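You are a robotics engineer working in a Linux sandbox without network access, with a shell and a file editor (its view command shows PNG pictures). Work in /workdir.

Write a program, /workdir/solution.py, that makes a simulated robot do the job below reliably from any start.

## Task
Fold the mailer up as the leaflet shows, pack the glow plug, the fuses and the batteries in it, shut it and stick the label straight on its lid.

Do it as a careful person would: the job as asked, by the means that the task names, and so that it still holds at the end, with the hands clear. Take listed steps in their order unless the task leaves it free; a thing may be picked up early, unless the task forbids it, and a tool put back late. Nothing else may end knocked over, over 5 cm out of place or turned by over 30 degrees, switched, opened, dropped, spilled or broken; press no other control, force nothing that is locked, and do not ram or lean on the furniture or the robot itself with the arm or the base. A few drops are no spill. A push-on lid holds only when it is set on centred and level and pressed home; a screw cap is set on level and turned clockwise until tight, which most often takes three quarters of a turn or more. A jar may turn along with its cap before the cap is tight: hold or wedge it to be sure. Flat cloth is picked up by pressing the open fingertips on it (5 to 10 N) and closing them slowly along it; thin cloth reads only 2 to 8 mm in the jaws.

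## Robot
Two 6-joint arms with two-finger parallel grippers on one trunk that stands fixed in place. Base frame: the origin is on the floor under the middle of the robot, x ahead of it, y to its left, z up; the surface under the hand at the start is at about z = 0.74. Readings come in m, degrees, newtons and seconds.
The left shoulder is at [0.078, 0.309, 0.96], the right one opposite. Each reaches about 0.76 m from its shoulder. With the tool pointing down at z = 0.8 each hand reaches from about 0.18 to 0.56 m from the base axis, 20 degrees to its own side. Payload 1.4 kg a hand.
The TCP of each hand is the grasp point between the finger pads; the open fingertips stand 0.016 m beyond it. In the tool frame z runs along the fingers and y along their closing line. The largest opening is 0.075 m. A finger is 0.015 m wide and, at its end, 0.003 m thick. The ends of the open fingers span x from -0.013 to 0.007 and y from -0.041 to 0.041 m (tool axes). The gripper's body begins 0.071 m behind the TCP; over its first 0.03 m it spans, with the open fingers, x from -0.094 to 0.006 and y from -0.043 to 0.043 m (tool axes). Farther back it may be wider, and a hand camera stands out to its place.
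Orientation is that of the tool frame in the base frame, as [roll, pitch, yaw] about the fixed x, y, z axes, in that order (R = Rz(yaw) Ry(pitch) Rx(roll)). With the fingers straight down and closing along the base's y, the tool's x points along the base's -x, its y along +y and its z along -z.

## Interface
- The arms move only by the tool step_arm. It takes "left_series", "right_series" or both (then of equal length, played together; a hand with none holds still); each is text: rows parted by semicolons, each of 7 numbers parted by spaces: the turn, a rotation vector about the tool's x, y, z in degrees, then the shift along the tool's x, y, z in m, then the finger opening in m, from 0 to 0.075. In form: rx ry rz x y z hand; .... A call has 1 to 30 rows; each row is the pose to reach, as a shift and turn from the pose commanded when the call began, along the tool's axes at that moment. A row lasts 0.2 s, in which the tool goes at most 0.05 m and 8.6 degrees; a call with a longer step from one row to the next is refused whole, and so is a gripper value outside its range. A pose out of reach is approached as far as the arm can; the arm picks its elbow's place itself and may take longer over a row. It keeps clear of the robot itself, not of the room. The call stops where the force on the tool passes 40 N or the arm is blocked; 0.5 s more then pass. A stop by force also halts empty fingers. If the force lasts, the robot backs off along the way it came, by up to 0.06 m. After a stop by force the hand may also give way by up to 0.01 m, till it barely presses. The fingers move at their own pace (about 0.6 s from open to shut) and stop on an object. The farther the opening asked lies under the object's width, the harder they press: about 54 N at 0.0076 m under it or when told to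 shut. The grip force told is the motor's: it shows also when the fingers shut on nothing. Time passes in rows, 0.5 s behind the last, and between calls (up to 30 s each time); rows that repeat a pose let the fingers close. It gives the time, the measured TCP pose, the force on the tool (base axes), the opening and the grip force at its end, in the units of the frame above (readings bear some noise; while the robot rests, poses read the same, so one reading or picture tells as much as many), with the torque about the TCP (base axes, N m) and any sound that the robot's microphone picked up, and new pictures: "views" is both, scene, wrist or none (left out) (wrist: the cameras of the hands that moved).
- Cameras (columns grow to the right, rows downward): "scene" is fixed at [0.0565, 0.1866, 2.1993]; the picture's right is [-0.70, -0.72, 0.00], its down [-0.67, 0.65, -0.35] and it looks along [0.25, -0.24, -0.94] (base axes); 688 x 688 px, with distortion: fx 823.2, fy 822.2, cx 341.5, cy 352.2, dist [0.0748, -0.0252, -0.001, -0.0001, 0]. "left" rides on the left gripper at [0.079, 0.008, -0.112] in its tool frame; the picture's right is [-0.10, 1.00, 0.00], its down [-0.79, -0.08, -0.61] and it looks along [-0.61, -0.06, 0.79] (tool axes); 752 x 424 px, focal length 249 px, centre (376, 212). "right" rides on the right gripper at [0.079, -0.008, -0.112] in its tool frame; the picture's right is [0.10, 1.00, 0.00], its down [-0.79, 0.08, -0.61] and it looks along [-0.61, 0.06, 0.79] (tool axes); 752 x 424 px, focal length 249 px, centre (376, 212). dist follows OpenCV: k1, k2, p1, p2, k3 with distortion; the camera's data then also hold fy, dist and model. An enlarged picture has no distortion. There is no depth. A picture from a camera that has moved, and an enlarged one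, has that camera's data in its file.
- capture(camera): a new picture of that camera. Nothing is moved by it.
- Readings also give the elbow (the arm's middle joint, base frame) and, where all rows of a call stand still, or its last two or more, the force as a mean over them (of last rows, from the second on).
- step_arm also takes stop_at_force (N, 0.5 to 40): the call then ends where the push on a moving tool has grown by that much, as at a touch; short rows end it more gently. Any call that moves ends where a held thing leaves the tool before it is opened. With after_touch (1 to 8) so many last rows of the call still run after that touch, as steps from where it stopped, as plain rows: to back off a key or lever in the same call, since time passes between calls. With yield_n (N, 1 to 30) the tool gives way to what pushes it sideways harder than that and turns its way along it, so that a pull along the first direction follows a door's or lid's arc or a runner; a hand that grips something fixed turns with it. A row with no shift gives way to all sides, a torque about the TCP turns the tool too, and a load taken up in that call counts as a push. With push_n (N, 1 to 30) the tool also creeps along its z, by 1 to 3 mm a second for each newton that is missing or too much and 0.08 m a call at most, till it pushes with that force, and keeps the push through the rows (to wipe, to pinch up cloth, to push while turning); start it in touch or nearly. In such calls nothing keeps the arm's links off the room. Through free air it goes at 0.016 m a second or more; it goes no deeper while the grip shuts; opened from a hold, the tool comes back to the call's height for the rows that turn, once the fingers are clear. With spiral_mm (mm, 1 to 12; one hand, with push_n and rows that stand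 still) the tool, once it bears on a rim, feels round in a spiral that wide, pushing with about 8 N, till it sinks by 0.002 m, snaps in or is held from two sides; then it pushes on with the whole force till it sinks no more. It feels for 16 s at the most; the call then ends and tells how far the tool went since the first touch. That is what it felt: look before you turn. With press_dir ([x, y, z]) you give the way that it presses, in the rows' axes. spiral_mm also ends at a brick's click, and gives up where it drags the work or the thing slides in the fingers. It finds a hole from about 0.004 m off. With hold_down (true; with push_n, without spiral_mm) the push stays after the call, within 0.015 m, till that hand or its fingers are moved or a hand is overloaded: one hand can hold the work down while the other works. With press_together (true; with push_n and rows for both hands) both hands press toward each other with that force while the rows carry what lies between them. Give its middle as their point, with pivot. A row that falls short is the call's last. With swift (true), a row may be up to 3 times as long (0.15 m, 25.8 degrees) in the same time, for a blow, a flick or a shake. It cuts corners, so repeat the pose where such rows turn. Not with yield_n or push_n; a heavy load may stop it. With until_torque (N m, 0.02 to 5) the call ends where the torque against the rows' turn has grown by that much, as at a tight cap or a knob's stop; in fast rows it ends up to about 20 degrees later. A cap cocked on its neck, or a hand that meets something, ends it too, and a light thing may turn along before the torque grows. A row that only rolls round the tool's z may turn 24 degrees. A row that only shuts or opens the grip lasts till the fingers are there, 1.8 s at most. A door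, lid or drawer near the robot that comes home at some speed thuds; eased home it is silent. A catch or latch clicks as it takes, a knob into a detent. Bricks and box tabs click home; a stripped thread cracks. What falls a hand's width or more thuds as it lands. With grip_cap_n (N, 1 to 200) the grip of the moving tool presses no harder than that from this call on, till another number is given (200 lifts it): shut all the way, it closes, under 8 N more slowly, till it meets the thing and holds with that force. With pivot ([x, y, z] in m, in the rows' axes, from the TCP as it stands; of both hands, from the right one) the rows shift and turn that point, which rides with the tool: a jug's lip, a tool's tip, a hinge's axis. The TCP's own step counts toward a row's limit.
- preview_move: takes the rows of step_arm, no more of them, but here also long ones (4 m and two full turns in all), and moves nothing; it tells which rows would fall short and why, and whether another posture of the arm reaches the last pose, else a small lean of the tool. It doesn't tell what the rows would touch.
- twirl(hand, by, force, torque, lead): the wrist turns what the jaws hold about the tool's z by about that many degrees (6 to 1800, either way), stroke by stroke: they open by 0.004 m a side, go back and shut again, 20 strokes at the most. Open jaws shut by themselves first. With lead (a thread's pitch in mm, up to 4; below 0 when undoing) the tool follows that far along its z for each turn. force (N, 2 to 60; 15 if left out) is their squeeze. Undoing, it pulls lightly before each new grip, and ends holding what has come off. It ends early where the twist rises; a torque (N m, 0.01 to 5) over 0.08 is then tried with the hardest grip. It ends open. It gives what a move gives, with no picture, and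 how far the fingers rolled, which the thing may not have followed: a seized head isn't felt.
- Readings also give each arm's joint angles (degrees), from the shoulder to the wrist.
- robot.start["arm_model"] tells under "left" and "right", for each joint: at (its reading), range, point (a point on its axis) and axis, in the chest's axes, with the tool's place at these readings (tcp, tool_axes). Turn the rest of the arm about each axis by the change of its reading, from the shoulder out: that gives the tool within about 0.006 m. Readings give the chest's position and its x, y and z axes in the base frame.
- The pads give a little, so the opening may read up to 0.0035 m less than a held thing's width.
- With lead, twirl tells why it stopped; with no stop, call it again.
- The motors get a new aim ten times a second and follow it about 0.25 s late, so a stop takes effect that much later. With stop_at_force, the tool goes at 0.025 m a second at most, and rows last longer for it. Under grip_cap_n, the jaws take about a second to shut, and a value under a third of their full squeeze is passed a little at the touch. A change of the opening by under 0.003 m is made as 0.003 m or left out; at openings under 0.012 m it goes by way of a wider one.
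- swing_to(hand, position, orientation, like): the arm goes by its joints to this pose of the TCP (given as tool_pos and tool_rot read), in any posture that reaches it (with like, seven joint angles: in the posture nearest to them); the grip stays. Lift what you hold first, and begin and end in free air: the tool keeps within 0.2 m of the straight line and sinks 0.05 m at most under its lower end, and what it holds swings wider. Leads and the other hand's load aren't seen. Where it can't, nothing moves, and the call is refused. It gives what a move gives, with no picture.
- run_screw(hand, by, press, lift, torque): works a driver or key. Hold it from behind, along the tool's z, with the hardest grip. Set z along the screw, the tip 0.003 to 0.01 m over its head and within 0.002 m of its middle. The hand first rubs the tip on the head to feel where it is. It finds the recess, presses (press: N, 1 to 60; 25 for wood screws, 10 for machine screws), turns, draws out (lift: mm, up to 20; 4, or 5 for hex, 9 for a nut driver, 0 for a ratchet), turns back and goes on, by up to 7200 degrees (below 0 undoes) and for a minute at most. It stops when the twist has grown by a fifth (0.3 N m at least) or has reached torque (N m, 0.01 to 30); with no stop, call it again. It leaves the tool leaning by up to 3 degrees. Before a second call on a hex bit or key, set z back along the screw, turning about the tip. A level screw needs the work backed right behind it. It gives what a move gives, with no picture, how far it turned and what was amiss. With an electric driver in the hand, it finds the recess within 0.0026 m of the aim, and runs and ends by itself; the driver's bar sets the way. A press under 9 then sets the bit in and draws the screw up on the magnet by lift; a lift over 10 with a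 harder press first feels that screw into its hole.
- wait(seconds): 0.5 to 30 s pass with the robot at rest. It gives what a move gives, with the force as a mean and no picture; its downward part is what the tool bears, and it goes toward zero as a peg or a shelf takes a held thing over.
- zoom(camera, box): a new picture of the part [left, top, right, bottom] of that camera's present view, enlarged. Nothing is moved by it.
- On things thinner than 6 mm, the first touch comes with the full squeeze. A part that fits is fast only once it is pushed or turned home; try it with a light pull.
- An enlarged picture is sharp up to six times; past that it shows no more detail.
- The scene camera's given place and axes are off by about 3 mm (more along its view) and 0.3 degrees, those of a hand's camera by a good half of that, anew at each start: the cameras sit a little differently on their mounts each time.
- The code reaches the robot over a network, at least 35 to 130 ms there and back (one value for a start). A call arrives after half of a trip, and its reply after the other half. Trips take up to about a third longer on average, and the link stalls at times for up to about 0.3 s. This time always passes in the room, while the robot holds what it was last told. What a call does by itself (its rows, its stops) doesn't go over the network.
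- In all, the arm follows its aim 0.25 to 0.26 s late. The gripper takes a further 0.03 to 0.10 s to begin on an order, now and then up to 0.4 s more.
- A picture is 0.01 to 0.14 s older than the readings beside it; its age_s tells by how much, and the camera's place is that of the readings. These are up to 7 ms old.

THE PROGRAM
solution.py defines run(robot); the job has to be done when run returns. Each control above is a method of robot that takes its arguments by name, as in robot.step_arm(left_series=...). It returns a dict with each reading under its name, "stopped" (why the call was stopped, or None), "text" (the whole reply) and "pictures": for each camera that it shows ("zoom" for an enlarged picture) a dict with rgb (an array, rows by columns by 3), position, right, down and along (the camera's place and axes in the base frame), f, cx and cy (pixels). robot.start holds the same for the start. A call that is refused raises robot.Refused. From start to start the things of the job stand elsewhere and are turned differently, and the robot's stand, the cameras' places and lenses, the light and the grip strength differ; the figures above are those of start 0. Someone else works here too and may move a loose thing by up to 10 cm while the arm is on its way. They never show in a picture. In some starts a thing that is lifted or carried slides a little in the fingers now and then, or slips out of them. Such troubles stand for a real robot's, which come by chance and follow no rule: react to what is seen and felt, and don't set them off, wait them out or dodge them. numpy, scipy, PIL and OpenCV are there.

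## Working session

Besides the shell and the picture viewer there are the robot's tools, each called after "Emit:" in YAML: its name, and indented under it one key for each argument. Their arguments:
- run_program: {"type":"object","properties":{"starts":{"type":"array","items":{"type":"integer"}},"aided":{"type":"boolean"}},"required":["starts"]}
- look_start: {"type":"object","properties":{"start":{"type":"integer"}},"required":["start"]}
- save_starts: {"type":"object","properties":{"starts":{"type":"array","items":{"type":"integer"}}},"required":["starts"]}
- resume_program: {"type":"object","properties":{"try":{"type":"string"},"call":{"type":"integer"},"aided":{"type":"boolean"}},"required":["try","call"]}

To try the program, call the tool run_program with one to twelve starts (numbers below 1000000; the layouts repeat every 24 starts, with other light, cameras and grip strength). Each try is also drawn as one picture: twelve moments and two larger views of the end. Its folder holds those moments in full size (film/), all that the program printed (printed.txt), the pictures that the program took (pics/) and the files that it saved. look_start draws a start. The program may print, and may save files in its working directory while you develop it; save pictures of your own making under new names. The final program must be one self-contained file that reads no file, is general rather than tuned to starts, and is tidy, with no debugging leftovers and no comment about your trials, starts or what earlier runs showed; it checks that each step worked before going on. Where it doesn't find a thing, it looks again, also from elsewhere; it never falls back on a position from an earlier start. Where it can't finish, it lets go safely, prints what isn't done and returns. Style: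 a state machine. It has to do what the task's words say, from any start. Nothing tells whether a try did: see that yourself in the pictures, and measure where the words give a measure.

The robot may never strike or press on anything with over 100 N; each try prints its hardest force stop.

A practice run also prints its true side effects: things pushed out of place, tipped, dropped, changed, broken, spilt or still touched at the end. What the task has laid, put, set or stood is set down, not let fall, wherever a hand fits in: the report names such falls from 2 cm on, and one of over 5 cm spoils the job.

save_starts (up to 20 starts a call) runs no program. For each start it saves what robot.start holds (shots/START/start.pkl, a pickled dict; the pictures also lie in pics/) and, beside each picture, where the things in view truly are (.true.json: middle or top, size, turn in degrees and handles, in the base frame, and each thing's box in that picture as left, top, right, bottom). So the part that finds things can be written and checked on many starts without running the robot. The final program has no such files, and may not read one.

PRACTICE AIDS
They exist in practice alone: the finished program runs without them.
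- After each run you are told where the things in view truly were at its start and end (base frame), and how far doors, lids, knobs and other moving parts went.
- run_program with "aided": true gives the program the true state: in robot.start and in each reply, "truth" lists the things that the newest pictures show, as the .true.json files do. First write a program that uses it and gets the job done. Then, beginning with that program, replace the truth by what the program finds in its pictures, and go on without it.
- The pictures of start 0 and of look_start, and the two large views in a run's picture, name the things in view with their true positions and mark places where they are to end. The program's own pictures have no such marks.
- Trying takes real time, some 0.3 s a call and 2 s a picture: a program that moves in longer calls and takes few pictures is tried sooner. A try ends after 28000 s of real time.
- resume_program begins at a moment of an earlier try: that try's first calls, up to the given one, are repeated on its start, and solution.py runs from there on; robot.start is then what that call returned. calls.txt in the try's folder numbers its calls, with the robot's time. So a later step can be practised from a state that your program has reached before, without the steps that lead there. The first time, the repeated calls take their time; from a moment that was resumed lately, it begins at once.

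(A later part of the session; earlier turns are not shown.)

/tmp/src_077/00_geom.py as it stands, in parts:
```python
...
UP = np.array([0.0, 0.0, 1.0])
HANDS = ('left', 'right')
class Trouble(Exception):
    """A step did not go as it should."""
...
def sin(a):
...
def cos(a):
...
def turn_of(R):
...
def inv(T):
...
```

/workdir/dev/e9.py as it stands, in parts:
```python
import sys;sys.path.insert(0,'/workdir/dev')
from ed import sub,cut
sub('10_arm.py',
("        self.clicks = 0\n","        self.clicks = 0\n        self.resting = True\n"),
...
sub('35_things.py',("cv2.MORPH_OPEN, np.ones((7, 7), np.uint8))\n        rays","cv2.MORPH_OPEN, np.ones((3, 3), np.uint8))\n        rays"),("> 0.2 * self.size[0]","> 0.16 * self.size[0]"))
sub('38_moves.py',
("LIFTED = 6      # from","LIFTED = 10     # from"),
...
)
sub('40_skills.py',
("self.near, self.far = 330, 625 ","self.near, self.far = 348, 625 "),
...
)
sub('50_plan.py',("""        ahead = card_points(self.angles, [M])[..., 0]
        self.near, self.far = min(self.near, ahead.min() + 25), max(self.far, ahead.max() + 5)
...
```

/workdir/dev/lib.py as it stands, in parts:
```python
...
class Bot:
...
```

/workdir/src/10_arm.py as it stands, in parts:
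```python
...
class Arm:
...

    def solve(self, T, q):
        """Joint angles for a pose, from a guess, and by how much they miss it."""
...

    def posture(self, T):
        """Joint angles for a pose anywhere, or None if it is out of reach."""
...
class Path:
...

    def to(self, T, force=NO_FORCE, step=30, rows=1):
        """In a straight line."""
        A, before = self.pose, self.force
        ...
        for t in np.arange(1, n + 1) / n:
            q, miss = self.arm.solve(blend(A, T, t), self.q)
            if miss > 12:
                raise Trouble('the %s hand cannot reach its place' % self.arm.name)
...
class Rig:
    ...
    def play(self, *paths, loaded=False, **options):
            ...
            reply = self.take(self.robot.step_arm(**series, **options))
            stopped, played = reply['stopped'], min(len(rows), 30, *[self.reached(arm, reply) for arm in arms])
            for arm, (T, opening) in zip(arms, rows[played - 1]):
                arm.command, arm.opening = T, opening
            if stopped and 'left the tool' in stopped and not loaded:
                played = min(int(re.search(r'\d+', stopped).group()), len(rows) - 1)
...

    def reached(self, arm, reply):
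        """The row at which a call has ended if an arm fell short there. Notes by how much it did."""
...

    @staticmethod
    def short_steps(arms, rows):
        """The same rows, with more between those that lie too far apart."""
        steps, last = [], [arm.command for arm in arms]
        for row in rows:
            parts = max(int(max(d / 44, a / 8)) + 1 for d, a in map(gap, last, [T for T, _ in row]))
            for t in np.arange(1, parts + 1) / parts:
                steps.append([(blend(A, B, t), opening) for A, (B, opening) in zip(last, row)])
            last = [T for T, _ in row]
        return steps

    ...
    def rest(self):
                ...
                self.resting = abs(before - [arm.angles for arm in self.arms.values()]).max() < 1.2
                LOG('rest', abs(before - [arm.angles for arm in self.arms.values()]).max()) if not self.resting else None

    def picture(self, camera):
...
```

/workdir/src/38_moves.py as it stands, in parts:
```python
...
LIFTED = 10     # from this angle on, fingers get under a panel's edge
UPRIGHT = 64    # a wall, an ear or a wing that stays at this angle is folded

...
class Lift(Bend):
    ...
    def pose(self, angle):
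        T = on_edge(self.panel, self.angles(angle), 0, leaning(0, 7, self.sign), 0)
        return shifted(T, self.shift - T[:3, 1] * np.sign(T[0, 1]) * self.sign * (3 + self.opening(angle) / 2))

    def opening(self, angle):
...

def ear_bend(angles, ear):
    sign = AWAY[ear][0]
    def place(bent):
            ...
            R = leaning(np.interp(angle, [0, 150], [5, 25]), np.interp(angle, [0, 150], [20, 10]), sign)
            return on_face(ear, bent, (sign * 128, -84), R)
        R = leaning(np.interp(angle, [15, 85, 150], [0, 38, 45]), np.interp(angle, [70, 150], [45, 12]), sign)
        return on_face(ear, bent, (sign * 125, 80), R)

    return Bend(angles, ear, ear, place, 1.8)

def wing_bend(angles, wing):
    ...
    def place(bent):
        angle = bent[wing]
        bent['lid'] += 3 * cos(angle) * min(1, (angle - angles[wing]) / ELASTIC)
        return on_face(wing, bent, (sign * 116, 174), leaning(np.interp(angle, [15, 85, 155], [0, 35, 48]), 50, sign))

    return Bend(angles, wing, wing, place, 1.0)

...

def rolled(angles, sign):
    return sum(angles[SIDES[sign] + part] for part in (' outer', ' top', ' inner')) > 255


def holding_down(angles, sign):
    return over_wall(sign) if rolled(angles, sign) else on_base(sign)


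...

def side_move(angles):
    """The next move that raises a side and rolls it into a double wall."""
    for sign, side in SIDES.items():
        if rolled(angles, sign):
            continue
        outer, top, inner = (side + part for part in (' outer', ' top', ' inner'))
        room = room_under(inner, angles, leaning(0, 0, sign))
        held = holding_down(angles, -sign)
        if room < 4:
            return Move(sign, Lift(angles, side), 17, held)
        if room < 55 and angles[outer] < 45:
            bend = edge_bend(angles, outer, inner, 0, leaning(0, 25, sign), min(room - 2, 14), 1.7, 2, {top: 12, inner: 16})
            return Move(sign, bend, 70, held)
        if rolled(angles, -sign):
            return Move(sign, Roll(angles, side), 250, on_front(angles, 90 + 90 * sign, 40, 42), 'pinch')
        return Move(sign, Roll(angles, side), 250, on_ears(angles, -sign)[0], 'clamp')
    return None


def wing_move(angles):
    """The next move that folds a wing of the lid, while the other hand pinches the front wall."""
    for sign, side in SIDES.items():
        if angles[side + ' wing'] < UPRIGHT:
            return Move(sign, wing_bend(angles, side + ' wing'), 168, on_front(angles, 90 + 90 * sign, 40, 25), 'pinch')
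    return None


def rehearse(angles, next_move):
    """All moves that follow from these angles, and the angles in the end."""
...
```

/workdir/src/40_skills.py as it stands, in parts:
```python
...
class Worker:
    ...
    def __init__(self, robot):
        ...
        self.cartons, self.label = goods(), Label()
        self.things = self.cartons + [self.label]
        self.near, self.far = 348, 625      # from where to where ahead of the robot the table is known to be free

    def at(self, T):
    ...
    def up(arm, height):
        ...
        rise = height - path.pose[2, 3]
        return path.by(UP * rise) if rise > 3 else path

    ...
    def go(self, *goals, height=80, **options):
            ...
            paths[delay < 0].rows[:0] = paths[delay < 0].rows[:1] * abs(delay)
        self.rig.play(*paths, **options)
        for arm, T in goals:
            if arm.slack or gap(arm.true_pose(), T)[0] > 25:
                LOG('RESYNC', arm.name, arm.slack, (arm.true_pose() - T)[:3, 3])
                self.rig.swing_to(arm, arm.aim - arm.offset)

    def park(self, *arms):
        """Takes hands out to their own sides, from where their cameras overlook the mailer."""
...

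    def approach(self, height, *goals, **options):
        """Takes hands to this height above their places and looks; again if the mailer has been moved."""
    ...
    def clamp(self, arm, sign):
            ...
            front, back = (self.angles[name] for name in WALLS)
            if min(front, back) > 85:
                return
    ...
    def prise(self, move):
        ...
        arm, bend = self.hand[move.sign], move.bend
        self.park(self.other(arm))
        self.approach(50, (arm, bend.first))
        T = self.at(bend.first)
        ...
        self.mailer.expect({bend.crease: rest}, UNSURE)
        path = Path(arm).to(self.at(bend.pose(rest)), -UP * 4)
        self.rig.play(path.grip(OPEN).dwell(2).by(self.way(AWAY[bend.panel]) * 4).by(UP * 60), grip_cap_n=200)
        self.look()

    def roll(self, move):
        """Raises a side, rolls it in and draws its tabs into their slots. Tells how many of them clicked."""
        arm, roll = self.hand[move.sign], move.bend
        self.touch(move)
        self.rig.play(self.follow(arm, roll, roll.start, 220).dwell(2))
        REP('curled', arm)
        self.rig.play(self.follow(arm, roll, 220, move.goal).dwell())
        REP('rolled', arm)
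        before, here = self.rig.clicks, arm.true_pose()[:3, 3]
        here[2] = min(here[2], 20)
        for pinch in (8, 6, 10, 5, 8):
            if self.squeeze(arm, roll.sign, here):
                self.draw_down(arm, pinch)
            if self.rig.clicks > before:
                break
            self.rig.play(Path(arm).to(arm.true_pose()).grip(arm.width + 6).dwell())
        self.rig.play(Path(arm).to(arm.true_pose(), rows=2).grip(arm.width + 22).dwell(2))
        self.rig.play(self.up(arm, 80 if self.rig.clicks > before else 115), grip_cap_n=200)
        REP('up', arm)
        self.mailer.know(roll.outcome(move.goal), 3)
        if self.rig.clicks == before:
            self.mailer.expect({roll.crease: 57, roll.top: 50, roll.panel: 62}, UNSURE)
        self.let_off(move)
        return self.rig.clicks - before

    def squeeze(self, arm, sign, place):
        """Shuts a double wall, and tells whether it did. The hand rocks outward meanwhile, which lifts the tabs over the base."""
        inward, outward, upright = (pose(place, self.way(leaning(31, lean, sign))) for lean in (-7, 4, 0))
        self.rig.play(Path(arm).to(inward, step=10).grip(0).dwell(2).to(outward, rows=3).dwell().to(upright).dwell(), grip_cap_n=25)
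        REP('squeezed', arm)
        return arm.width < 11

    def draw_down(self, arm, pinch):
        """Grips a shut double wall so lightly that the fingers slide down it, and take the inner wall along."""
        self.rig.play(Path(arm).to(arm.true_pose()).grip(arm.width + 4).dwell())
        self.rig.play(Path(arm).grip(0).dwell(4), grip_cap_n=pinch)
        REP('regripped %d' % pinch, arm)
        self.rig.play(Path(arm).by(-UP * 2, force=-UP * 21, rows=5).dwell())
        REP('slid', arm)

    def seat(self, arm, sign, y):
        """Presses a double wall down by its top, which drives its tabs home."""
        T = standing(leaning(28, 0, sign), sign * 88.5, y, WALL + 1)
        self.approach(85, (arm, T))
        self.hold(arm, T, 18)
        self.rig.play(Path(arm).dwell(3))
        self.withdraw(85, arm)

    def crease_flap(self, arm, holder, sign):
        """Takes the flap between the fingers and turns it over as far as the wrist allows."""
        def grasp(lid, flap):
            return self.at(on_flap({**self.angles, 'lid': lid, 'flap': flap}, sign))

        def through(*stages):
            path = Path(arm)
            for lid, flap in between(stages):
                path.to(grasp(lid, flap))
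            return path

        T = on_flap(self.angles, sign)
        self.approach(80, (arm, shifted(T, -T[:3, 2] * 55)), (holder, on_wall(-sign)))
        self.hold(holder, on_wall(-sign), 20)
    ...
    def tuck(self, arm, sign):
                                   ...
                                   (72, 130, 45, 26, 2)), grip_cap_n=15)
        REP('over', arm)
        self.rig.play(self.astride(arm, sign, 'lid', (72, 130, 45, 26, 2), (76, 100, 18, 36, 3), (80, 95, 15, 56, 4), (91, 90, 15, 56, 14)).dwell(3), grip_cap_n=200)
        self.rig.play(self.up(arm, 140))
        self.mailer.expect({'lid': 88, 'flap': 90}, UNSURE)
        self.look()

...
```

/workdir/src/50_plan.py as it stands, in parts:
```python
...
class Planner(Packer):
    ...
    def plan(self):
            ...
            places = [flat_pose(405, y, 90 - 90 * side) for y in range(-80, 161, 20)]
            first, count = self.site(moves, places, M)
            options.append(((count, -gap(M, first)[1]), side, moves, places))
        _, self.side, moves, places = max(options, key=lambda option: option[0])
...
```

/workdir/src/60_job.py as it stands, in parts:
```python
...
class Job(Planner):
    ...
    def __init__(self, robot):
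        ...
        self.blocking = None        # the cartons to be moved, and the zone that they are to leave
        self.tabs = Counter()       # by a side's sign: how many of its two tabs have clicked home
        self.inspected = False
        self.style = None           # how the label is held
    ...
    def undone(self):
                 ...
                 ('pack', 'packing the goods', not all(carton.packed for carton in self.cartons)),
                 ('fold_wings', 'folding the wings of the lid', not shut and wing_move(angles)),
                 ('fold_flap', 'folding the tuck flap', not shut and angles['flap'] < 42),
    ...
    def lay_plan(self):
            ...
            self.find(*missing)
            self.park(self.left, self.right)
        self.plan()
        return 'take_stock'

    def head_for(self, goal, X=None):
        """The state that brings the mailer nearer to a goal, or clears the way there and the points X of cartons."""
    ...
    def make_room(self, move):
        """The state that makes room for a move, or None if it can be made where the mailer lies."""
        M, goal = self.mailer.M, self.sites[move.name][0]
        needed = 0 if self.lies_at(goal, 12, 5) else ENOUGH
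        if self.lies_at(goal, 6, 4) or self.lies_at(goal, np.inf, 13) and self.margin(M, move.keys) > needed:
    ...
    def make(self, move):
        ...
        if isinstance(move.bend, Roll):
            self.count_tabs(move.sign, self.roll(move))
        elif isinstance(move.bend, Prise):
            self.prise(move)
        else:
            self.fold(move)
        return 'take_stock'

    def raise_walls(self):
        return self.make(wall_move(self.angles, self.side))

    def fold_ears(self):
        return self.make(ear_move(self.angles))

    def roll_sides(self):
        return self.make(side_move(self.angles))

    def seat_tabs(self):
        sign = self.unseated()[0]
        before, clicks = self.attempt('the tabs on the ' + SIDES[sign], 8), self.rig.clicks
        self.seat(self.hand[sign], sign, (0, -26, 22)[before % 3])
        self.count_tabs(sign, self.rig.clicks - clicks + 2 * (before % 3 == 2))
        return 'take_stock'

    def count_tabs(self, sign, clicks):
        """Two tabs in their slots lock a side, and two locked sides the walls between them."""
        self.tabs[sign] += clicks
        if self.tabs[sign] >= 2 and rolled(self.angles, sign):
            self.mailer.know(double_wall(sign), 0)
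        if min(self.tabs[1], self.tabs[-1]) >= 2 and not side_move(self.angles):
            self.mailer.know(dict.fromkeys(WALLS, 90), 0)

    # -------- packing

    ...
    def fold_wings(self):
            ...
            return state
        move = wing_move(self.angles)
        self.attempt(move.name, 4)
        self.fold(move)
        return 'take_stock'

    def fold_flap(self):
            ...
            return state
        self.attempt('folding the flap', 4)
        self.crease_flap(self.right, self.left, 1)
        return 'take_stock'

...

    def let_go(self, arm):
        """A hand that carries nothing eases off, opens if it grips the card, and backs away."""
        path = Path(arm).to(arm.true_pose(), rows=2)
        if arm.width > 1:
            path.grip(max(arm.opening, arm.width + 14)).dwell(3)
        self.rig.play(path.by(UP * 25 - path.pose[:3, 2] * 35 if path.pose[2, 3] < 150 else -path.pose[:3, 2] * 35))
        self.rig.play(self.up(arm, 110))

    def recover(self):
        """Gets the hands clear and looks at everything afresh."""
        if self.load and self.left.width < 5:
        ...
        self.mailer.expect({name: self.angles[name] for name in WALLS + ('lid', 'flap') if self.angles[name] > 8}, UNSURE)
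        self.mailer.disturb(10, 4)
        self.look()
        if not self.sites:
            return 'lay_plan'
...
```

```bash
cd /workdir; cp -r src /tmp/src_078; cat dev/ed.py; cat > /tmp/e1.py <<'E'
import sys;sys.path.insert(0,'/workdir/dev')
from ed import *
cut('10_arm.py','    def solve(self, T, q):','    def posture(','''    def solve(self, T, q, lever=3.0):
        """Joint angles for a pose, from a guess, and by how much they miss it. A degree counts as lever millimetres."""
        def step_with(J):
            return J.T @ np.linalg.solve(J @ J.T + 0.03 * np.eye(6), error)

        weight = np.repeat([1, lever], 3)
        for _ in range(40):
            F, J = self.forward(q, True)
            error = np.r_[T[:3, 3] - F[:3, 3], turn_of(T[:3, :3] @ F[:3, :3].T)] * weight
            if np.abs(error).max() < 0.02:
                break
            step = step_with(J * weight[:, None])
            stuck = np.where(step < 0, q <= self.low, q >= self.high)
            if stuck.any():
                step = step_with(J * np.outer(weight, ~stuck))
            last, q = q, np.clip(q + step * min(1, 25 / (np.abs(step).max() + 1e-9)), self.low, self.high)
            if np.abs(q - last).max() < 0.01:
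                break
        return q, np.linalg.norm(error)

''')
sub('10_arm.py',('''    def to(self, T, force=NO_FORCE, step=30, rows=1):
        """In a straight line."""''','''    def to(self, T, force=NO_FORCE, step=30, rows=1, within=12):
        """In a straight line. At the end of its reach the hand leans rather than fall short."""'''),
('''self.arm.solve(blend(A, T, t), self.q)
            if miss > 12:''','''self.arm.solve(blend(A, T, t), self.q, 0.8)
            if miss > within:'''),
('''                LOG('rest', abs(before - [arm.angles for arm in self.arms.values()]).max()) if not self.resting else None
''',''))
cut('10_arm.py','            stopped, played = reply','            if stopped and','''            ends = [self.reached(arm, reply) for arm in arms]
            stopped, played = reply['stopped'], min(len(rows), *[row for row, _ in ends])
            for arm, (T, opening), (_, short) in zip(arms, rows[played - 1], ends):
                arm.command = blend(T, arm.reading, short / max(short, gap(T, arm.reading)[0], 1))
                arm.opening, arm.slack = opening, arm.slack + short
''')
cut('10_arm.py','    def reached(self','    @staticmethod\n    def short_steps','''    @staticmethod
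    def reached(arm, reply):
        """The row at which a call has ended if an arm fell short there, and by how much it did."""
        for key, note in reply.items():
            if 'out of reach' in key and not any(name in key for name in HANDS if name != arm.name):
                short = re.search(r'short by ([\\d.]+) m', note)
                return int(re.search(r'\\d+', note).group()), 1 + 1000 * float(short.group(1)) if short else 10
        return 30, 0

''')
sub('38_moves.py',
("return on_face(ear, bent, (sign * 128, -84), R)","return on_face(ear, bent, (sign * 122, -84), R)"),
("return on_face(ear, bent, (sign * 125, 80), R)","return on_face(ear, bent, (sign * 119, 80), R)"),
("return Bend(angles, ear, ear, place, 1.8)","return Bend(angles, ear, ear, place, 1.8, 0.8)"),
("""        bent['lid'] += 3 * cos(angle) * min(1, (angle - angles[wing]) / ELASTIC)
        return on_face(wing, bent, (sign * 116, 174),""","""        bent['lid'] += np.interp(angle, [40, 110, 150], [2, 0, -10]) * min(1, (angle - angles[wing]) / ELASTIC)
        return on_face(wing, bent, (sign * 112, 174),"""),
("return Bend(angles, wing, wing, place, 1.0)","return Bend(angles, wing, wing, place, 1.0, 0.8)"),
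("R, 0)\n        return shifted(T, self.shift","R, 0)\n        return shifted(T, self.shift") if 0 else ("leaning(0, 7, self.sign), 0)","leaning(off_the_lid(self.rest), 7, self.sign), 0)"),
('''def ear_bend(angles, ear):''','''def off_the_lid(angles):
    """How far a hand over a side has to lean back to keep clear of the lid."""
    return np.interp(angles['back'], [58, 90], [0, 27])


def ear_bend(angles, ear):'''),
("UPRIGHT = 64    # a wall, an ear or a wing that stays at this angle is folded","UPRIGHT = 64    # an ear that stays at this angle is folded"),
)
cut('38_moves.py','def rolled(','def holding_down','''def rolled(angles, sign):
    """Whether a side is a double wall. Only then does its outer wall stay upright."""
    outer, top, inner = (angles[SIDES[sign] + part] for part in (' outer', ' top', ' inner'))
    return outer > 80 and top + inner > 90


''')
cut('38_moves.py','def side_move(','def rehearse','''def side_move(angles):
    """The next move that lifts both sides off the table, raises one and rolls it into a double wall."""
    rooms = {sign: room_under(side + ' inner', angles, leaning(0, 0, sign)) for sign, side in SIDES.items() if not rolled(angles, sign)}
    for sign in sorted(rooms, key=lambda sign: rooms[sign] >= 4):
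        side, room, held = SIDES[sign], rooms[sign], holding_down(angles, -sign)
        outer, top, inner = (side + part for part in (' outer', ' top', ' inner'))
        if room < 4:
            return Move(sign, Lift(angles, side), 17, held)
        if room < 55 and angles[outer] < 45:
            R = leaning(off_the_lid(angles), 25, sign)
            return Move(sign, edge_bend(angles, outer, inner, 0, R, min(room - 2, 14), 1.7, 2, {top: 12, inner: 16}), 70, held)
        if rolled(angles, -sign):
            return Move(sign, Roll(angles, side), 250, on_front(angles, 90 + 90 * sign, 40, 42), 'pinch')
        return Move(sign, Roll(angles, side), 250, on_ears(angles, -sign)[0], 'clamp')
    return None


def wing_move(angles, enough):
    """The next move that folds a wing of the lid to this angle, while the other hand pinches the front wall."""
    for sign, side in SIDES.items():
        if angles[side + ' wing'] < enough:
            return Move(sign, wing_bend(angles, side + ' wing'), 168, on_front(angles, 90 + 90 * sign, 40, 25), 'pinch')
    return None


''')
E
python3 /tmp/e1.py; cat > dev/t40.py <<'E'
import glob
G={};exec(''.join(open(f).read() for f in sorted(glob.glob('/workdir/src/*.py'))),G);globals().update(G)
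def hull(o):
    P=[finger_points(o)[::3]];w=46+o*.32
    P.append([(x,y,z) for x in np.linspace(-95,5,9) for y in np.linspace(-w,w,8) for z in (-87,-106)])
    P.append([(-45+30*cos(a),30*sin(a),z) for a in range(0,360,30) for z in range(-110,-240,-15)])
    P.append([(x,y,z) for x in range(0,101,14) for y in (-22,0,22) for z in (-124,-150)])
    return np.vstack(P)
def gaps(X,A,skip):
    o={}
    for n,F in panel_frames(A).items():
        if n in skip: continue
        Y=apply(inv(F),X);o[n]=np.hypot(np.maximum(outside(OUTLINE[n],Y),0),Y[:,2]).min()-HALF
    return o
def show(m,skip):
    b=m.bend;w={}
    for a,T in [(b.start,m.above),(b.start,m.beside)]+[(a,b.pose(a)) for a in np.arange(b.start,m.goal+1,4)]:
        for n,d in gaps(apply(T,hull(b.opening(a))),b.angles(a),skip).items(): w[n]=min(w.get(n,(99,0)),(round(d),round(a)))
    print('  ',m.name,{n:v for n,v in w.items() if v[0]<16})
if __name__=='__main__':
  Z={n:0. for n in PANELS[1:]}
  for back in (54,72,90):
    print(back);A={**Z,'back':back,'front':78,'flap':18}
    if back<90:
        for e in ('right back ear','right front ear'): show(Move(1,ear_bend(A,e),150),(e,'base','right outer'))
    A.update({n:86 for n in PANELS if n.endswith('ear')});side=('right outer','right top','right inner','base')
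    for k in range(2): show(side_move(A),side);A.update({'right top':14,'left top':14})
    A.update({'right outer':37})
    if back==90: A['front']=90;show(side_move(A),side+('right front ear','right back ear'))
  A.update(double_wall(1));A.update(double_wall(-1));show(wing_move(A,86),('right wing',))
E
python3 dev/t40.py
```

```text
def sub(f,*pairs):
    s=open('/workdir/src/'+f).read()
    for a,b in pairs:
        assert s.count(a)==1,(f,a,s.count(a));s=s.replace(a,b)
    open('/workdir/src/'+f,'w').write(s)
def cut(f,a,b,new):
    s=open('/workdir/src/'+f).read();i=s.index(a);j=len(s) if b is None else s.index(b,i)
    open('/workdir/src/'+f,'w').write(s[:i]+new+s[j:])
54
   bending the right back ear to 150 degrees {'front': (12, 148), 'back': (15, 148), 'right front ear': (14, 148)}
   bending the right front ear to 150 degrees {'front': (12, 148)}
   bending the right outer to 17 degrees {}
   bending the right outer to 70 degrees {}
72
   bending the right back ear to 150 degrees {'back': (15, 148)}
   bending the right front ear to 150 degrees {'front': (12, 148)}
   bending the right outer to 17 degrees {}
   bending the right outer to 70 degrees {}
90
   bending the right outer to 17 degrees {}
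   bending the right outer to 70 degrees {}
   bending the right outer to 250 degrees {'lid': (10, 189), 'flap': (6, 161), 'right wing': (12, 209)}
   bending the right wing to 168 degrees {'lid': (-1, 160), 'flap': (8, 168)}
```

```bash
cd /workdir; cat > dev/t41.py <<'E'
exec(open('/workdir/dev/t40.py').read().split("if __name__")[0])
import pickle
start=pickle.load(open('/workdir/shots/0/start.pkl','rb'))
R_={1:Arm('right',start),-1:Arm('left',start)}
Z={n:0. for n in PANELS[1:]};A={**Z,'back':90,'front':90,'flap':18,**double_wall(1),**double_wall(-1)}
M=flat_pose(424,-5,-90)
for fw,out in ((48,50),(56,50),(62,50),(56,40),(62,40),(56,30),(68,40)):
  row=[]
  for ang in (140,155,168):
    B={**A,'right wing':ang,'lid':-8};T=on_face('right wing',B,(112,174),leaning(fw,out,1))
    F=panel_frames(B)['right wing'];Y=apply(inv(F),apply(T,SHUT_FINGERS));ok=outside(OUTLINE['right wing'],Y)<0;c=Y[ok][Y[ok][:,2].argmax()]
    g=gaps(apply(T,hull(0)),B,('right wing',));row.append((ang,np.round(c[:2]).tolist(),{n:round(d) for n,d in g.items() if d<10}))
  q=R_[1].posture(M@T);H=on_front(A,180,40,25)
  print(fw,out,row,'q',None if q is None else np.round(np.minimum(q-R_[1].low,R_[1].high-q).min()),'apart',round(apart(R_[1].body(M@T),R_[-1].body(M@H))),'shelf',round(shelf_distance(R_[1].body(M@T))),'low',round(R_[1].body(M@T,UPPER_POINTS)[:,2].min()))
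E
python3 dev/t41.py
```

```text
48 50 [(140, [109.0, 180.0], {}), (155, [109.0, 180.0], {}), (168, [110.0, 180.0], {'lid': 5})] q 40.0 apart 38 shelf 145 low 108
56 50 [(140, [118.0, 173.0], {}), (155, [109.0, 180.0], {}), (168, [110.0, 180.0], {'lid': 5})] q 34.0 apart 30 shelf 134 low 94
62 50 [(140, [118.0, 173.0], {}), (155, [109.0, 180.0], {}), (168, [110.0, 180.0], {'lid': 5})] q 26.0 apart 22 shelf 120 low 83
56 40 [(140, [110.0, 180.0], {}), (155, [110.0, 180.0], {}), (168, [111.0, 180.0], {'lid': 5})] q 38.0 apart 30 shelf 134 low 95
62 40 [(140, [118.0, 171.0], {}), (155, [110.0, 180.0], {}), (168, [111.0, 180.0], {'lid': 5})] q 35.0 apart 22 shelf 120 low 82
56 30 [(140, [110.0, 180.0], {}), (155, [111.0, 180.0], {}), (168, [112.0, 180.0], {'lid': 6})] q 42.0 apart 28 shelf 133 low 97
68 40 [(140, [118.0, 171.0], {}), (155, [118.0, 171.0], {}), (168, [110.0, 180.0], {'lid': 5})] q 27.0 apart 19 shelf 108 low 70
```

```bash
cd /workdir; cat > /tmp/e2.py <<'E'
import sys;sys.path.insert(0,'/workdir/dev')
from ed import *
sub('40_skills.py',
("return path.by(UP * rise) if rise > 3 else path","return path.by(UP * rise, within=np.inf) if rise > 3 else path"),
('''        self.rig.play(*paths, **options)
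        for arm, T in goals:
''','''        self.rig.play(*paths, **options)
        self.rig.rest()
        for arm, T in goals:
'''),
("        self.things = self.cartons + [self.label]\n","        self.things = self.cartons + [self.label]\n        self.tabs = Counter()               # by a side's sign: how many of its two tabs have clicked home\n"),
("if min(front, back) > 85:","if min(front, back) > 82.5:"),
('''        self.park(self.other(arm))
        if self.reach_for((arm, track)):''','''        self.park(self.other(arm), beyond=track)
        if self.reach_for((arm, track)):'''),
('''        self.park(self.other(arm))
        self.drag_mailer((arm, track))''','''        self.park(self.other(arm), beyond=track)
        self.drag_mailer((arm, track))'''),
('''        path = Path(arm).to(self.at(bend.pose(rest)), -UP * 4)
        self.rig.play(path.grip(OPEN).dwell(2).by(''','''        self.rig.play(Path(arm).to(self.at(bend.pose(rest)), -UP * 4).grip(OPEN).dwell(2))
        self.rig.play(Path(arm).by('''),
('''        T = on_flap(self.angles, sign)
        self.approach(80,''','''        T = on_flap(self.angles, sign)
        self.approach(80,'''),
)
cut('40_skills.py','    def park(','    def approach(','''    def park(self, *arms, beyond=()):
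        """Takes hands out to their own sides, beyond the mailer and these poses, from where their cameras overlook it."""
        y = np.clip([T[1, 3] for T in (self.mailer.M, *beyond)], -130, 160)
        self.go(*[(arm, pose([300, arm.side * (305 + max(arm.side * y)), 190], attitude(130 * arm.side, (150 * arm.side, 12)))) for arm in arms])

    def look(self):
        """Checks the mailer's place and creases with the hands' cameras."""
        if not self.mailer.observe(*map(self.rig.picture, HANDS)):
            raise Trouble('the mailer is not to be seen')

    def review(self, *creases):
        """Looks at the whole mailer from both sides, with an open mind about these creases."""
        self.park(self.left, self.right)
        self.mailer.expect({name: self.angles[name] for name in creases}, UNSURE)
        self.look()

''')
cut('40_skills.py','    def roll(self, move):','    def draw_down(','''    def roll(self, move):
        """Raises a side, rolls it in between the front and the back wall, and draws its tabs into their slots."""
        arm, roll = self.hand[move.sign], move.bend
        self.touch(move)
        self.rig.play(self.follow(arm, roll, roll.start, 155))
        self.mailer.expect({roll.crease: 50, roll.top: 45, roll.panel: 15}, UNSURE)
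        for parting in (6, 12):
            self.rig.play(self.part_walls(move, parting))
            self.rig.play(self.follow(arm, roll, 155, 220).dwell(2))
            REP('curled', arm)
            if self.where(arm)[2, 3] < roll.pose(220)[2, 3] + 13:
                self.rig.play(self.follow(arm, roll, 220, move.goal).dwell(), self.part_walls(move, -parting - 2))
                REP('rolled', arm)
                self.mailer.expect({roll.crease: 57, roll.top: 50, roll.panel: 62}, UNSURE)
                self.lock(arm, move.sign)
                break
            self.rig.play(Path(arm).grip(roll.opening(155)).to(self.at(roll.pose(155)), rows=4))
            self.rig.play(self.part_walls(move, -parting))
        self.rig.play(self.up(arm, 80 if self.tabs[move.sign] else 125))
        REP('up', arm)
        self.let_off(move)

    def part_walls(self, move, by):
        """The path on which the holding hand moves the front and the back wall apart."""
        holder = self.hand[-move.sign]
        if move.holding == 'clamp':
            return Path(holder).grip(max(holder.opening + by, 13)).dwell(2)
        return Path(holder).by(NO_FORCE, force=holder.force + self.way([0, -by / 3, 0]), rows=2)

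    def lock(self, arm, sign):
        """Fingers astride a rolled side work at it until its tabs click home, and open."""
        before, place = self.rig.clicks, arm.true_pose()[:3, 3]
        place[2] = min(place[2], 20)
        for pinch in (8, 6, 10, 5, 8):
            self.squeeze(arm, sign, place)
            if 4 < arm.width < 11 and self.rig.clicks < before + 2:
                self.draw_down(arm, pinch)
            if arm.width < 4 or self.rig.clicks > before:
                break
            self.rig.play(Path(arm).to(arm.true_pose()).grip(arm.width + 6).dwell())
        self.count_tabs(sign, self.rig.clicks - before)
        self.rig.play(Path(arm).to(arm.true_pose(), rows=2).grip(arm.width + 22).dwell(2), grip_cap_n=200)

    def count_tabs(self, sign, clicks):
        """Two tabs in their slots lock a side, and two locked sides the walls between them."""
        self.tabs[sign] += clicks
        if self.tabs[sign]:
            self.mailer.know(double_wall(sign), 3 * (self.tabs[sign] < 2))
        if min(self.tabs[1], self.tabs[-1]) >= 2:
            self.mailer.know(dict.fromkeys(WALLS, 90), 0)

    def squeeze(self, arm, sign, place):
        """Shuts a double wall. The hand rocks outward meanwhile, which lifts the tabs over the base."""
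        inward, outward, upright = (pose(place, self.way(leaning(31, lean, sign))) for lean in (-7, 4, 0))
        self.rig.play(Path(arm).to(inward, step=10).grip(0).dwell(2).to(outward, rows=3).dwell().to(upright).dwell(), grip_cap_n=25)
        REP('squeezed', arm)

''')
cut('40_skills.py','    def seat(','    def crease_flap(','''    def seat(self, arm, sign, y):
        """Presses a double wall down by its top, which drives its tabs home."""
        T, before = standing(leaning(28, 0, sign), sign * 88.5, y, WALL + 1), self.rig.clicks
        self.approach(85, (arm, T))
        self.hold(arm, T, 18)
        self.rig.play(Path(arm).dwell(3))
        self.count_tabs(sign, self.rig.clicks - before)
        self.withdraw(85, arm)

    def relock(self, arm, sign):
        """Takes a double wall between the fingers again, and works at its tabs."""
        T = pose([sign * 88, 0, 20], leaning(31, 0, sign))
        self.approach(85, (arm, T))
        self.rig.play(Path(arm).grip(36).dwell(3).to(self.at(T), step=15))
        self.lock(arm, sign)
        self.withdraw(90, arm)

''')
sub('40_skills.py',('''        REP('over', arm)
''','''        REP('over', arm)
        if gap(arm.true_pose(), arm.forward(arm.aim))[0] > 25:
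            self.wings_enough = max(self.wings_enough, min(self.angles[side + ' wing'] for side in SIDES.values()) + 3)
            raise Trouble('a wing does not go in')
'''),
("        self.near, self.far = 348","        self.wings_enough = 86              # from this angle on, a wing is expected to slip inside its wall\n        self.near, self.far = 348"))
sub('50_plan.py',('''            first, count = self.site(moves, places, M)
''','''            first, count = self.site(moves, places, M) if moves else (M, 0)
'''))
sub('60_job.py',
("        self.tabs = Counter()       # by a side's sign: how many of its two tabs have clicked home\n",""),
("not shut and wing_move(angles))","not shut and wing_move(angles, self.wings_enough))"),
('''        M, goal = self.mailer.M, self.sites[move.name][0]
''','''        if move.name not in self.sites:
            return 'lay_plan'
        M, goal = self.mailer.M, self.sites[move.name][0]
'''),
('''            self.count_tabs(move.sign, self.roll(move))
''','''            self.roll(move)
'''),
('''            self.fold(move)
        return 'take_stock'

    def raise_walls''','''            self.fold(move)
        return self.check(move)

    def check(self, move):
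        """Takes a second look at a crease that does not clearly show the angle that a move was to leave it at."""
        crease = move.bend.crease
        if abs(self.angles[crease] - move.bend.outcome(move.goal)[crease]) > 14 or self.mailer.doubt[crease] > 5:
            self.review(crease)
        return 'take_stock'

    def raise_walls'''),
('''        move = wing_move(self.angles)
        self.attempt(move.name, 4)
        self.fold(move)
        return 'take_stock'
''','''        move = wing_move(self.angles, self.wings_enough)
        if self.attempt(move.name, 7) % 2:
            self.wings_enough -= 3
        self.fold(move)
        return self.check(move)
'''),
('''        self.attempt('folding the flap', 4)
''','''        self.attempt('folding the flap', 4)
        self.review('flap')
'''),
('''        self.park(self.left, self.right)
        self.mailer.expect({name: self.angles[name] for name in WALLS + ('lid', 'flap') if self.angles[name] > 8}, UNSURE)
        self.mailer.disturb(10, 4)
        self.look()
''','''        self.mailer.disturb(10, 4)
        self.review(*[name for name in WALLS + ('lid', 'flap') if self.angles['back'] > 8])
'''),
)
cut('60_job.py','    def seat_tabs(','    # -------- packing','''    def seat_tabs(self):
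        """Tabs that have not been heard to click are pressed home. If they stay silent throughout, they were home."""
        sign = self.unseated()[0]
        before = self.attempt('the tabs on the ' + SIDES[sign], 9)
        if before == 3:
            self.relock(self.hand[sign], sign)
        else:
            self.seat(self.hand[sign], sign, (0, -26, 22)[before % 3])
        if before >= 6 and rolled(self.angles, sign):
            self.count_tabs(sign, 2)
        return 'take_stock'

''')
cut('60_job.py','    def let_go(','    def recover(','''    def let_go(self, arm):
        """A hand that carries nothing eases off, opens if it grips the card, and backs away along its fingers."""
        path = Path(arm).to(arm.true_pose(), rows=2, within=np.inf)
        if arm.width > 1:
            path.grip(max(arm.opening, arm.width + 20)).dwell(3)
        back = np.clip(230 - path.pose[2, 3], 0, 85)
        self.rig.play(path.by(back * (UP / 4 - path.pose[:3, 2]), within=np.inf), grip_cap_n=200)
        self.rig.play(self.up(arm, 110))

''')
E
python3 /tmp/e2.py; cat src/35_things.py; cat dev/dryall.sh; cat dev/drysum.sh
```

```text
# ---------------------------------------------------------------- the cartons and the label

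class Thing:
    """A block of known size and colour that lies level. T is the pose of its middle, or None while it is not found."""

    def __init__(self, name, size, height, tint=None):
        self.name, self.size, self.height, self.tint = name, np.array(size, float), height, tint
        self.corners = np.array([(x, y, z) for x in (-1, 1) for y in (-1, 1) for z in (-1, 1)]) * self.size / 2
        self.T = None

    def mask(self, picture):
        """The pixels that have its colour, and the white print among them."""
        table = (picture.light > 4.2) & (picture.warmth < picture.card_warmth)
        tint = picture.log[..., ::2] - picture.log[..., 1:2]
        tint = tint - np.median(tint[table], 0)
        share = tint @ unit(self.tint)
        share = share * (share > 0.9 * np.linalg.norm(tint, axis=2)) / np.linalg.norm(self.tint)
        core = cv2.morphologyEx((share > 0.45).astype(np.uint8), cv2.MORPH_OPEN, np.ones((2, 2), np.uint8))
        near = cv2.dilate(core, cv2.getStructuringElement(cv2.MORPH_ELLIPSE, (23, 23))) > 0
        bright = picture.light > np.median(picture.light[table]) + 0.28
        return (core > 0) | near & (bright | (share > 0.3) & (picture.light > np.median(picture.light[table]) - 0.1))

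    def plausible(self, picture, C, T):
        return True

    def distance(self, X, T=None):
        """How far points lie from it, or would if it had this pose."""
        return np.linalg.norm(np.maximum(abs(apply(inv(self.T if T is None else T), X)) - self.size / 2, 0), axis=-1)

    def outline(self, picture, C, T):
        U = picture.pixels(apply(T, self.corners), C)
        return U[cv2.convexHull(U.astype(np.float32), returnPoints=False).ravel()]

    def blobs(self, picture, C):
        """For each patch of about the right size: its place, its rim and the pixels to a millimetre there."""
        mask = cv2.morphologyEx(self.mask(picture).astype(np.uint8), cv2.MORPH_CLOSE, np.ones((7, 7), np.uint8))
        for rim in cv2.findContours(mask, cv2.RETR_EXTERNAL, cv2.CHAIN_APPROX_NONE)[0]:
            ray = C[:3, :3] @ np.r_[(rim[:, 0].mean(0) - picture.centre) / picture.focal, 1]
            depth = (self.height - C[2, 3]) / min(ray[2], -1e-3)
            if len(rim) > 20 and 0 < depth < 2500:
                T = pose(C[:3, 3] + depth * ray)
                if 0.3 < cv2.contourArea(rim) / cv2.contourArea(self.outline(picture, C, T).astype(np.float32)) < 2.5:
                    yield T[:3, 3], rim[:, 0].astype(float), picture.focal[0] / depth

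    def sight(self, picture, C):
        """Its pose in a picture taken from the camera pose C, or None."""
        found = []
        for place, rim, scale in self.blobs(picture, C):
            tolerance = 1 + scale

            def placed(x):
                return pose(place + x[:3], turn(UP * x[3]))

            def misses(x):
                return (outside(self.outline(picture, C, placed(x)), rim) + 0.5) / tolerance

            for yaw in range(0, 360, 60):
                x = np.array([0, 0, 0, yaw], float)
                for width in (8, 8, 4, 4, 2, 2, 1, 1, 1):
                    J, r = slope(misses, x), misses(x)
                    weighted = J.T / (1 + (r / width) ** 2) ** 2
                    x -= np.linalg.solve(weighted @ J + np.diag([0.01, 0.01, 0.3, 0.01]), weighted @ r + [0, 0, 0.3 * x[2], 0])
                T = placed(x)
                outline = self.outline(picture, C, T)
                marks = np.vstack([np.linspace(a, b, 2 + int(np.linalg.norm(b - a)))
                                   for a, b in zip(outline, np.roll(outline, -1, 0))])
                share = (cKDTree(rim).query(marks)[0] < tolerance + 0.5).mean()
                if share > 0.7 and abs(x[2]) < 0.06 * abs(C[2, 3] - self.height) + 5 and self.plausible(picture, C, T):
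                    found.append((share, T))
        self.share = max([f[0] for f in found], default=0)
        return max(found, key=lambda entry: entry[0])[1] if found else None


class Label(Thing):
    """The label. On its feeder, its y points from its free end into the feeder."""

    def __init__(self, height=75, on_feeder=True):
        super().__init__('label', (62, 84, 0.2), height)
        self.on_feeder = on_feeder

    def distance(self, X, T=None):
        """How far points lie from the feeder, with the label on it."""
        return np.linalg.norm(np.maximum(abs(apply(inv(self.T), X) - [0, 30, -37]) - [61, 72, 38], 0), axis=-1)

    def mask(self, picture):
        return picture.light > np.percentile(picture.light, 99.8) - 0.3

    def plausible(self, picture, C, T):
        """The dark feeder lies round its far end, and the lighter table beyond its free end."""
        if not self.on_feeder:
            return True
        spots = np.array([(x, y, 0) for x in (-42, -20, 0, 20, 42) for y in (10, 30, 55, 80) if y > 50 or abs(x) > 40])
        far, near = (picture.sample(picture.light, picture.pixels(apply(T, spots * way), C)) for way in (1, -1))
        dark, warmth = np.percentile(far, 75), picture.sample(picture.warmth, picture.pixels(apply(T, spots), C))
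        return np.median(warmth) < picture.card_warmth and dark < np.percentile(picture.light, 99.8) - 0.9 and dark < np.percentile(near, 75) - 0.2


class Carton(Thing):
    """One of the goods. It is set down at x in the mailer: along the front wall, or behind that and across."""

    def __init__(self, name, size, tint, x, in_front):
        super().__init__(name, size, size[2] / 2, tint)
        self.x, self.in_front, self.packed = x, in_front, False
        self.leans = (12, 25, 0) if in_front else (40, 30, 22)

    def rim(self):
        """Points round it, where it lies."""
        corners = apply(self.T, self.corners[[0, 2, 6, 4, 0]] * [1, 1, 0])
        return np.vstack([np.linspace(a, b, 8) for a, b in zip(corners, corners[1:])])

    def shows_inside(self, picture, C):
        """Tells whether a camera above the mailer, with this pose in the mailer's frame, sees it between the walls."""
        solid = cv2.morphologyEx(self.mask(picture).astype(np.uint8), cv2.MORPH_OPEN, np.ones((3, 3), np.uint8))
        rays = np.c_[(np.argwhere(solid)[:, ::-1] - picture.centre) / picture.focal, np.ones(solid.sum())] @ C[:3, :3].T
        depth = (2 * self.height - C[2, 3]) / np.minimum(rays[:, 2], -1e-3)
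        inside = outside(OUTLINE['base'], C[:3, 3] + depth[:, None] * rays) < -4
        return ((depth[inside] / picture.focal[0]) ** 2).sum() > 0.16 * self.size[0] * self.size[1]

    def berths(self):
        """The hand's poses in which it can be set down, leaning away from the lid."""
        if self.in_front:
            return [pose([self.x, y, 0], attitude(180, (180, 12), (-90, roll))) for y, roll in ((-5, 13), (1, 18), (7, 23))]
        return [pose([self.x, y, 0], attitude(-90, (-90, lean))) for y, lean in ((16, 41), (12, 40), (8, 38))]


def goods():
    return [Carton('glow plug', (100, 22, 19), (-0.72, -0.47), 0, True),
            Carton('fuses', (60, 40, 16), (1.08, -0.04), -28, False),
            Carton('batteries', (50, 36, 16), (-0.5, 0.58), 29, False)]
#!/bin/bash
cd /workdir; export OMP_NUM_THREADS=1 OPENBLAS_NUM_THREADS=1
L=${@:-$(seq 0 23)}
echo $L | tr ' ' '\n' | xargs -P2 -n1 python3 dev/dry.py
#!/bin/bash
for n in ${@:-$(seq 0 23)}; do f=/tmp/dry/start$n/log.txt
echo "L$n t=$(tail -1 $f | cut -c1-6) drags=$(grep -c ' drag ' $f) moves=$(grep -c ' move \[' $f) hands=$(grep '!hands' $f | awk '{print $3}' | sort -n | head -3 | tr '\n' ,) shelf=$(grep '!shelf' $f | awk '{print $3}' | sort -n | head -2| tr '\n' ,) $(grep -e TROUBLE -e TRACE -e Stopped $f | cut -c1-200 | sort -k2 -u | head -3)"
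done
```

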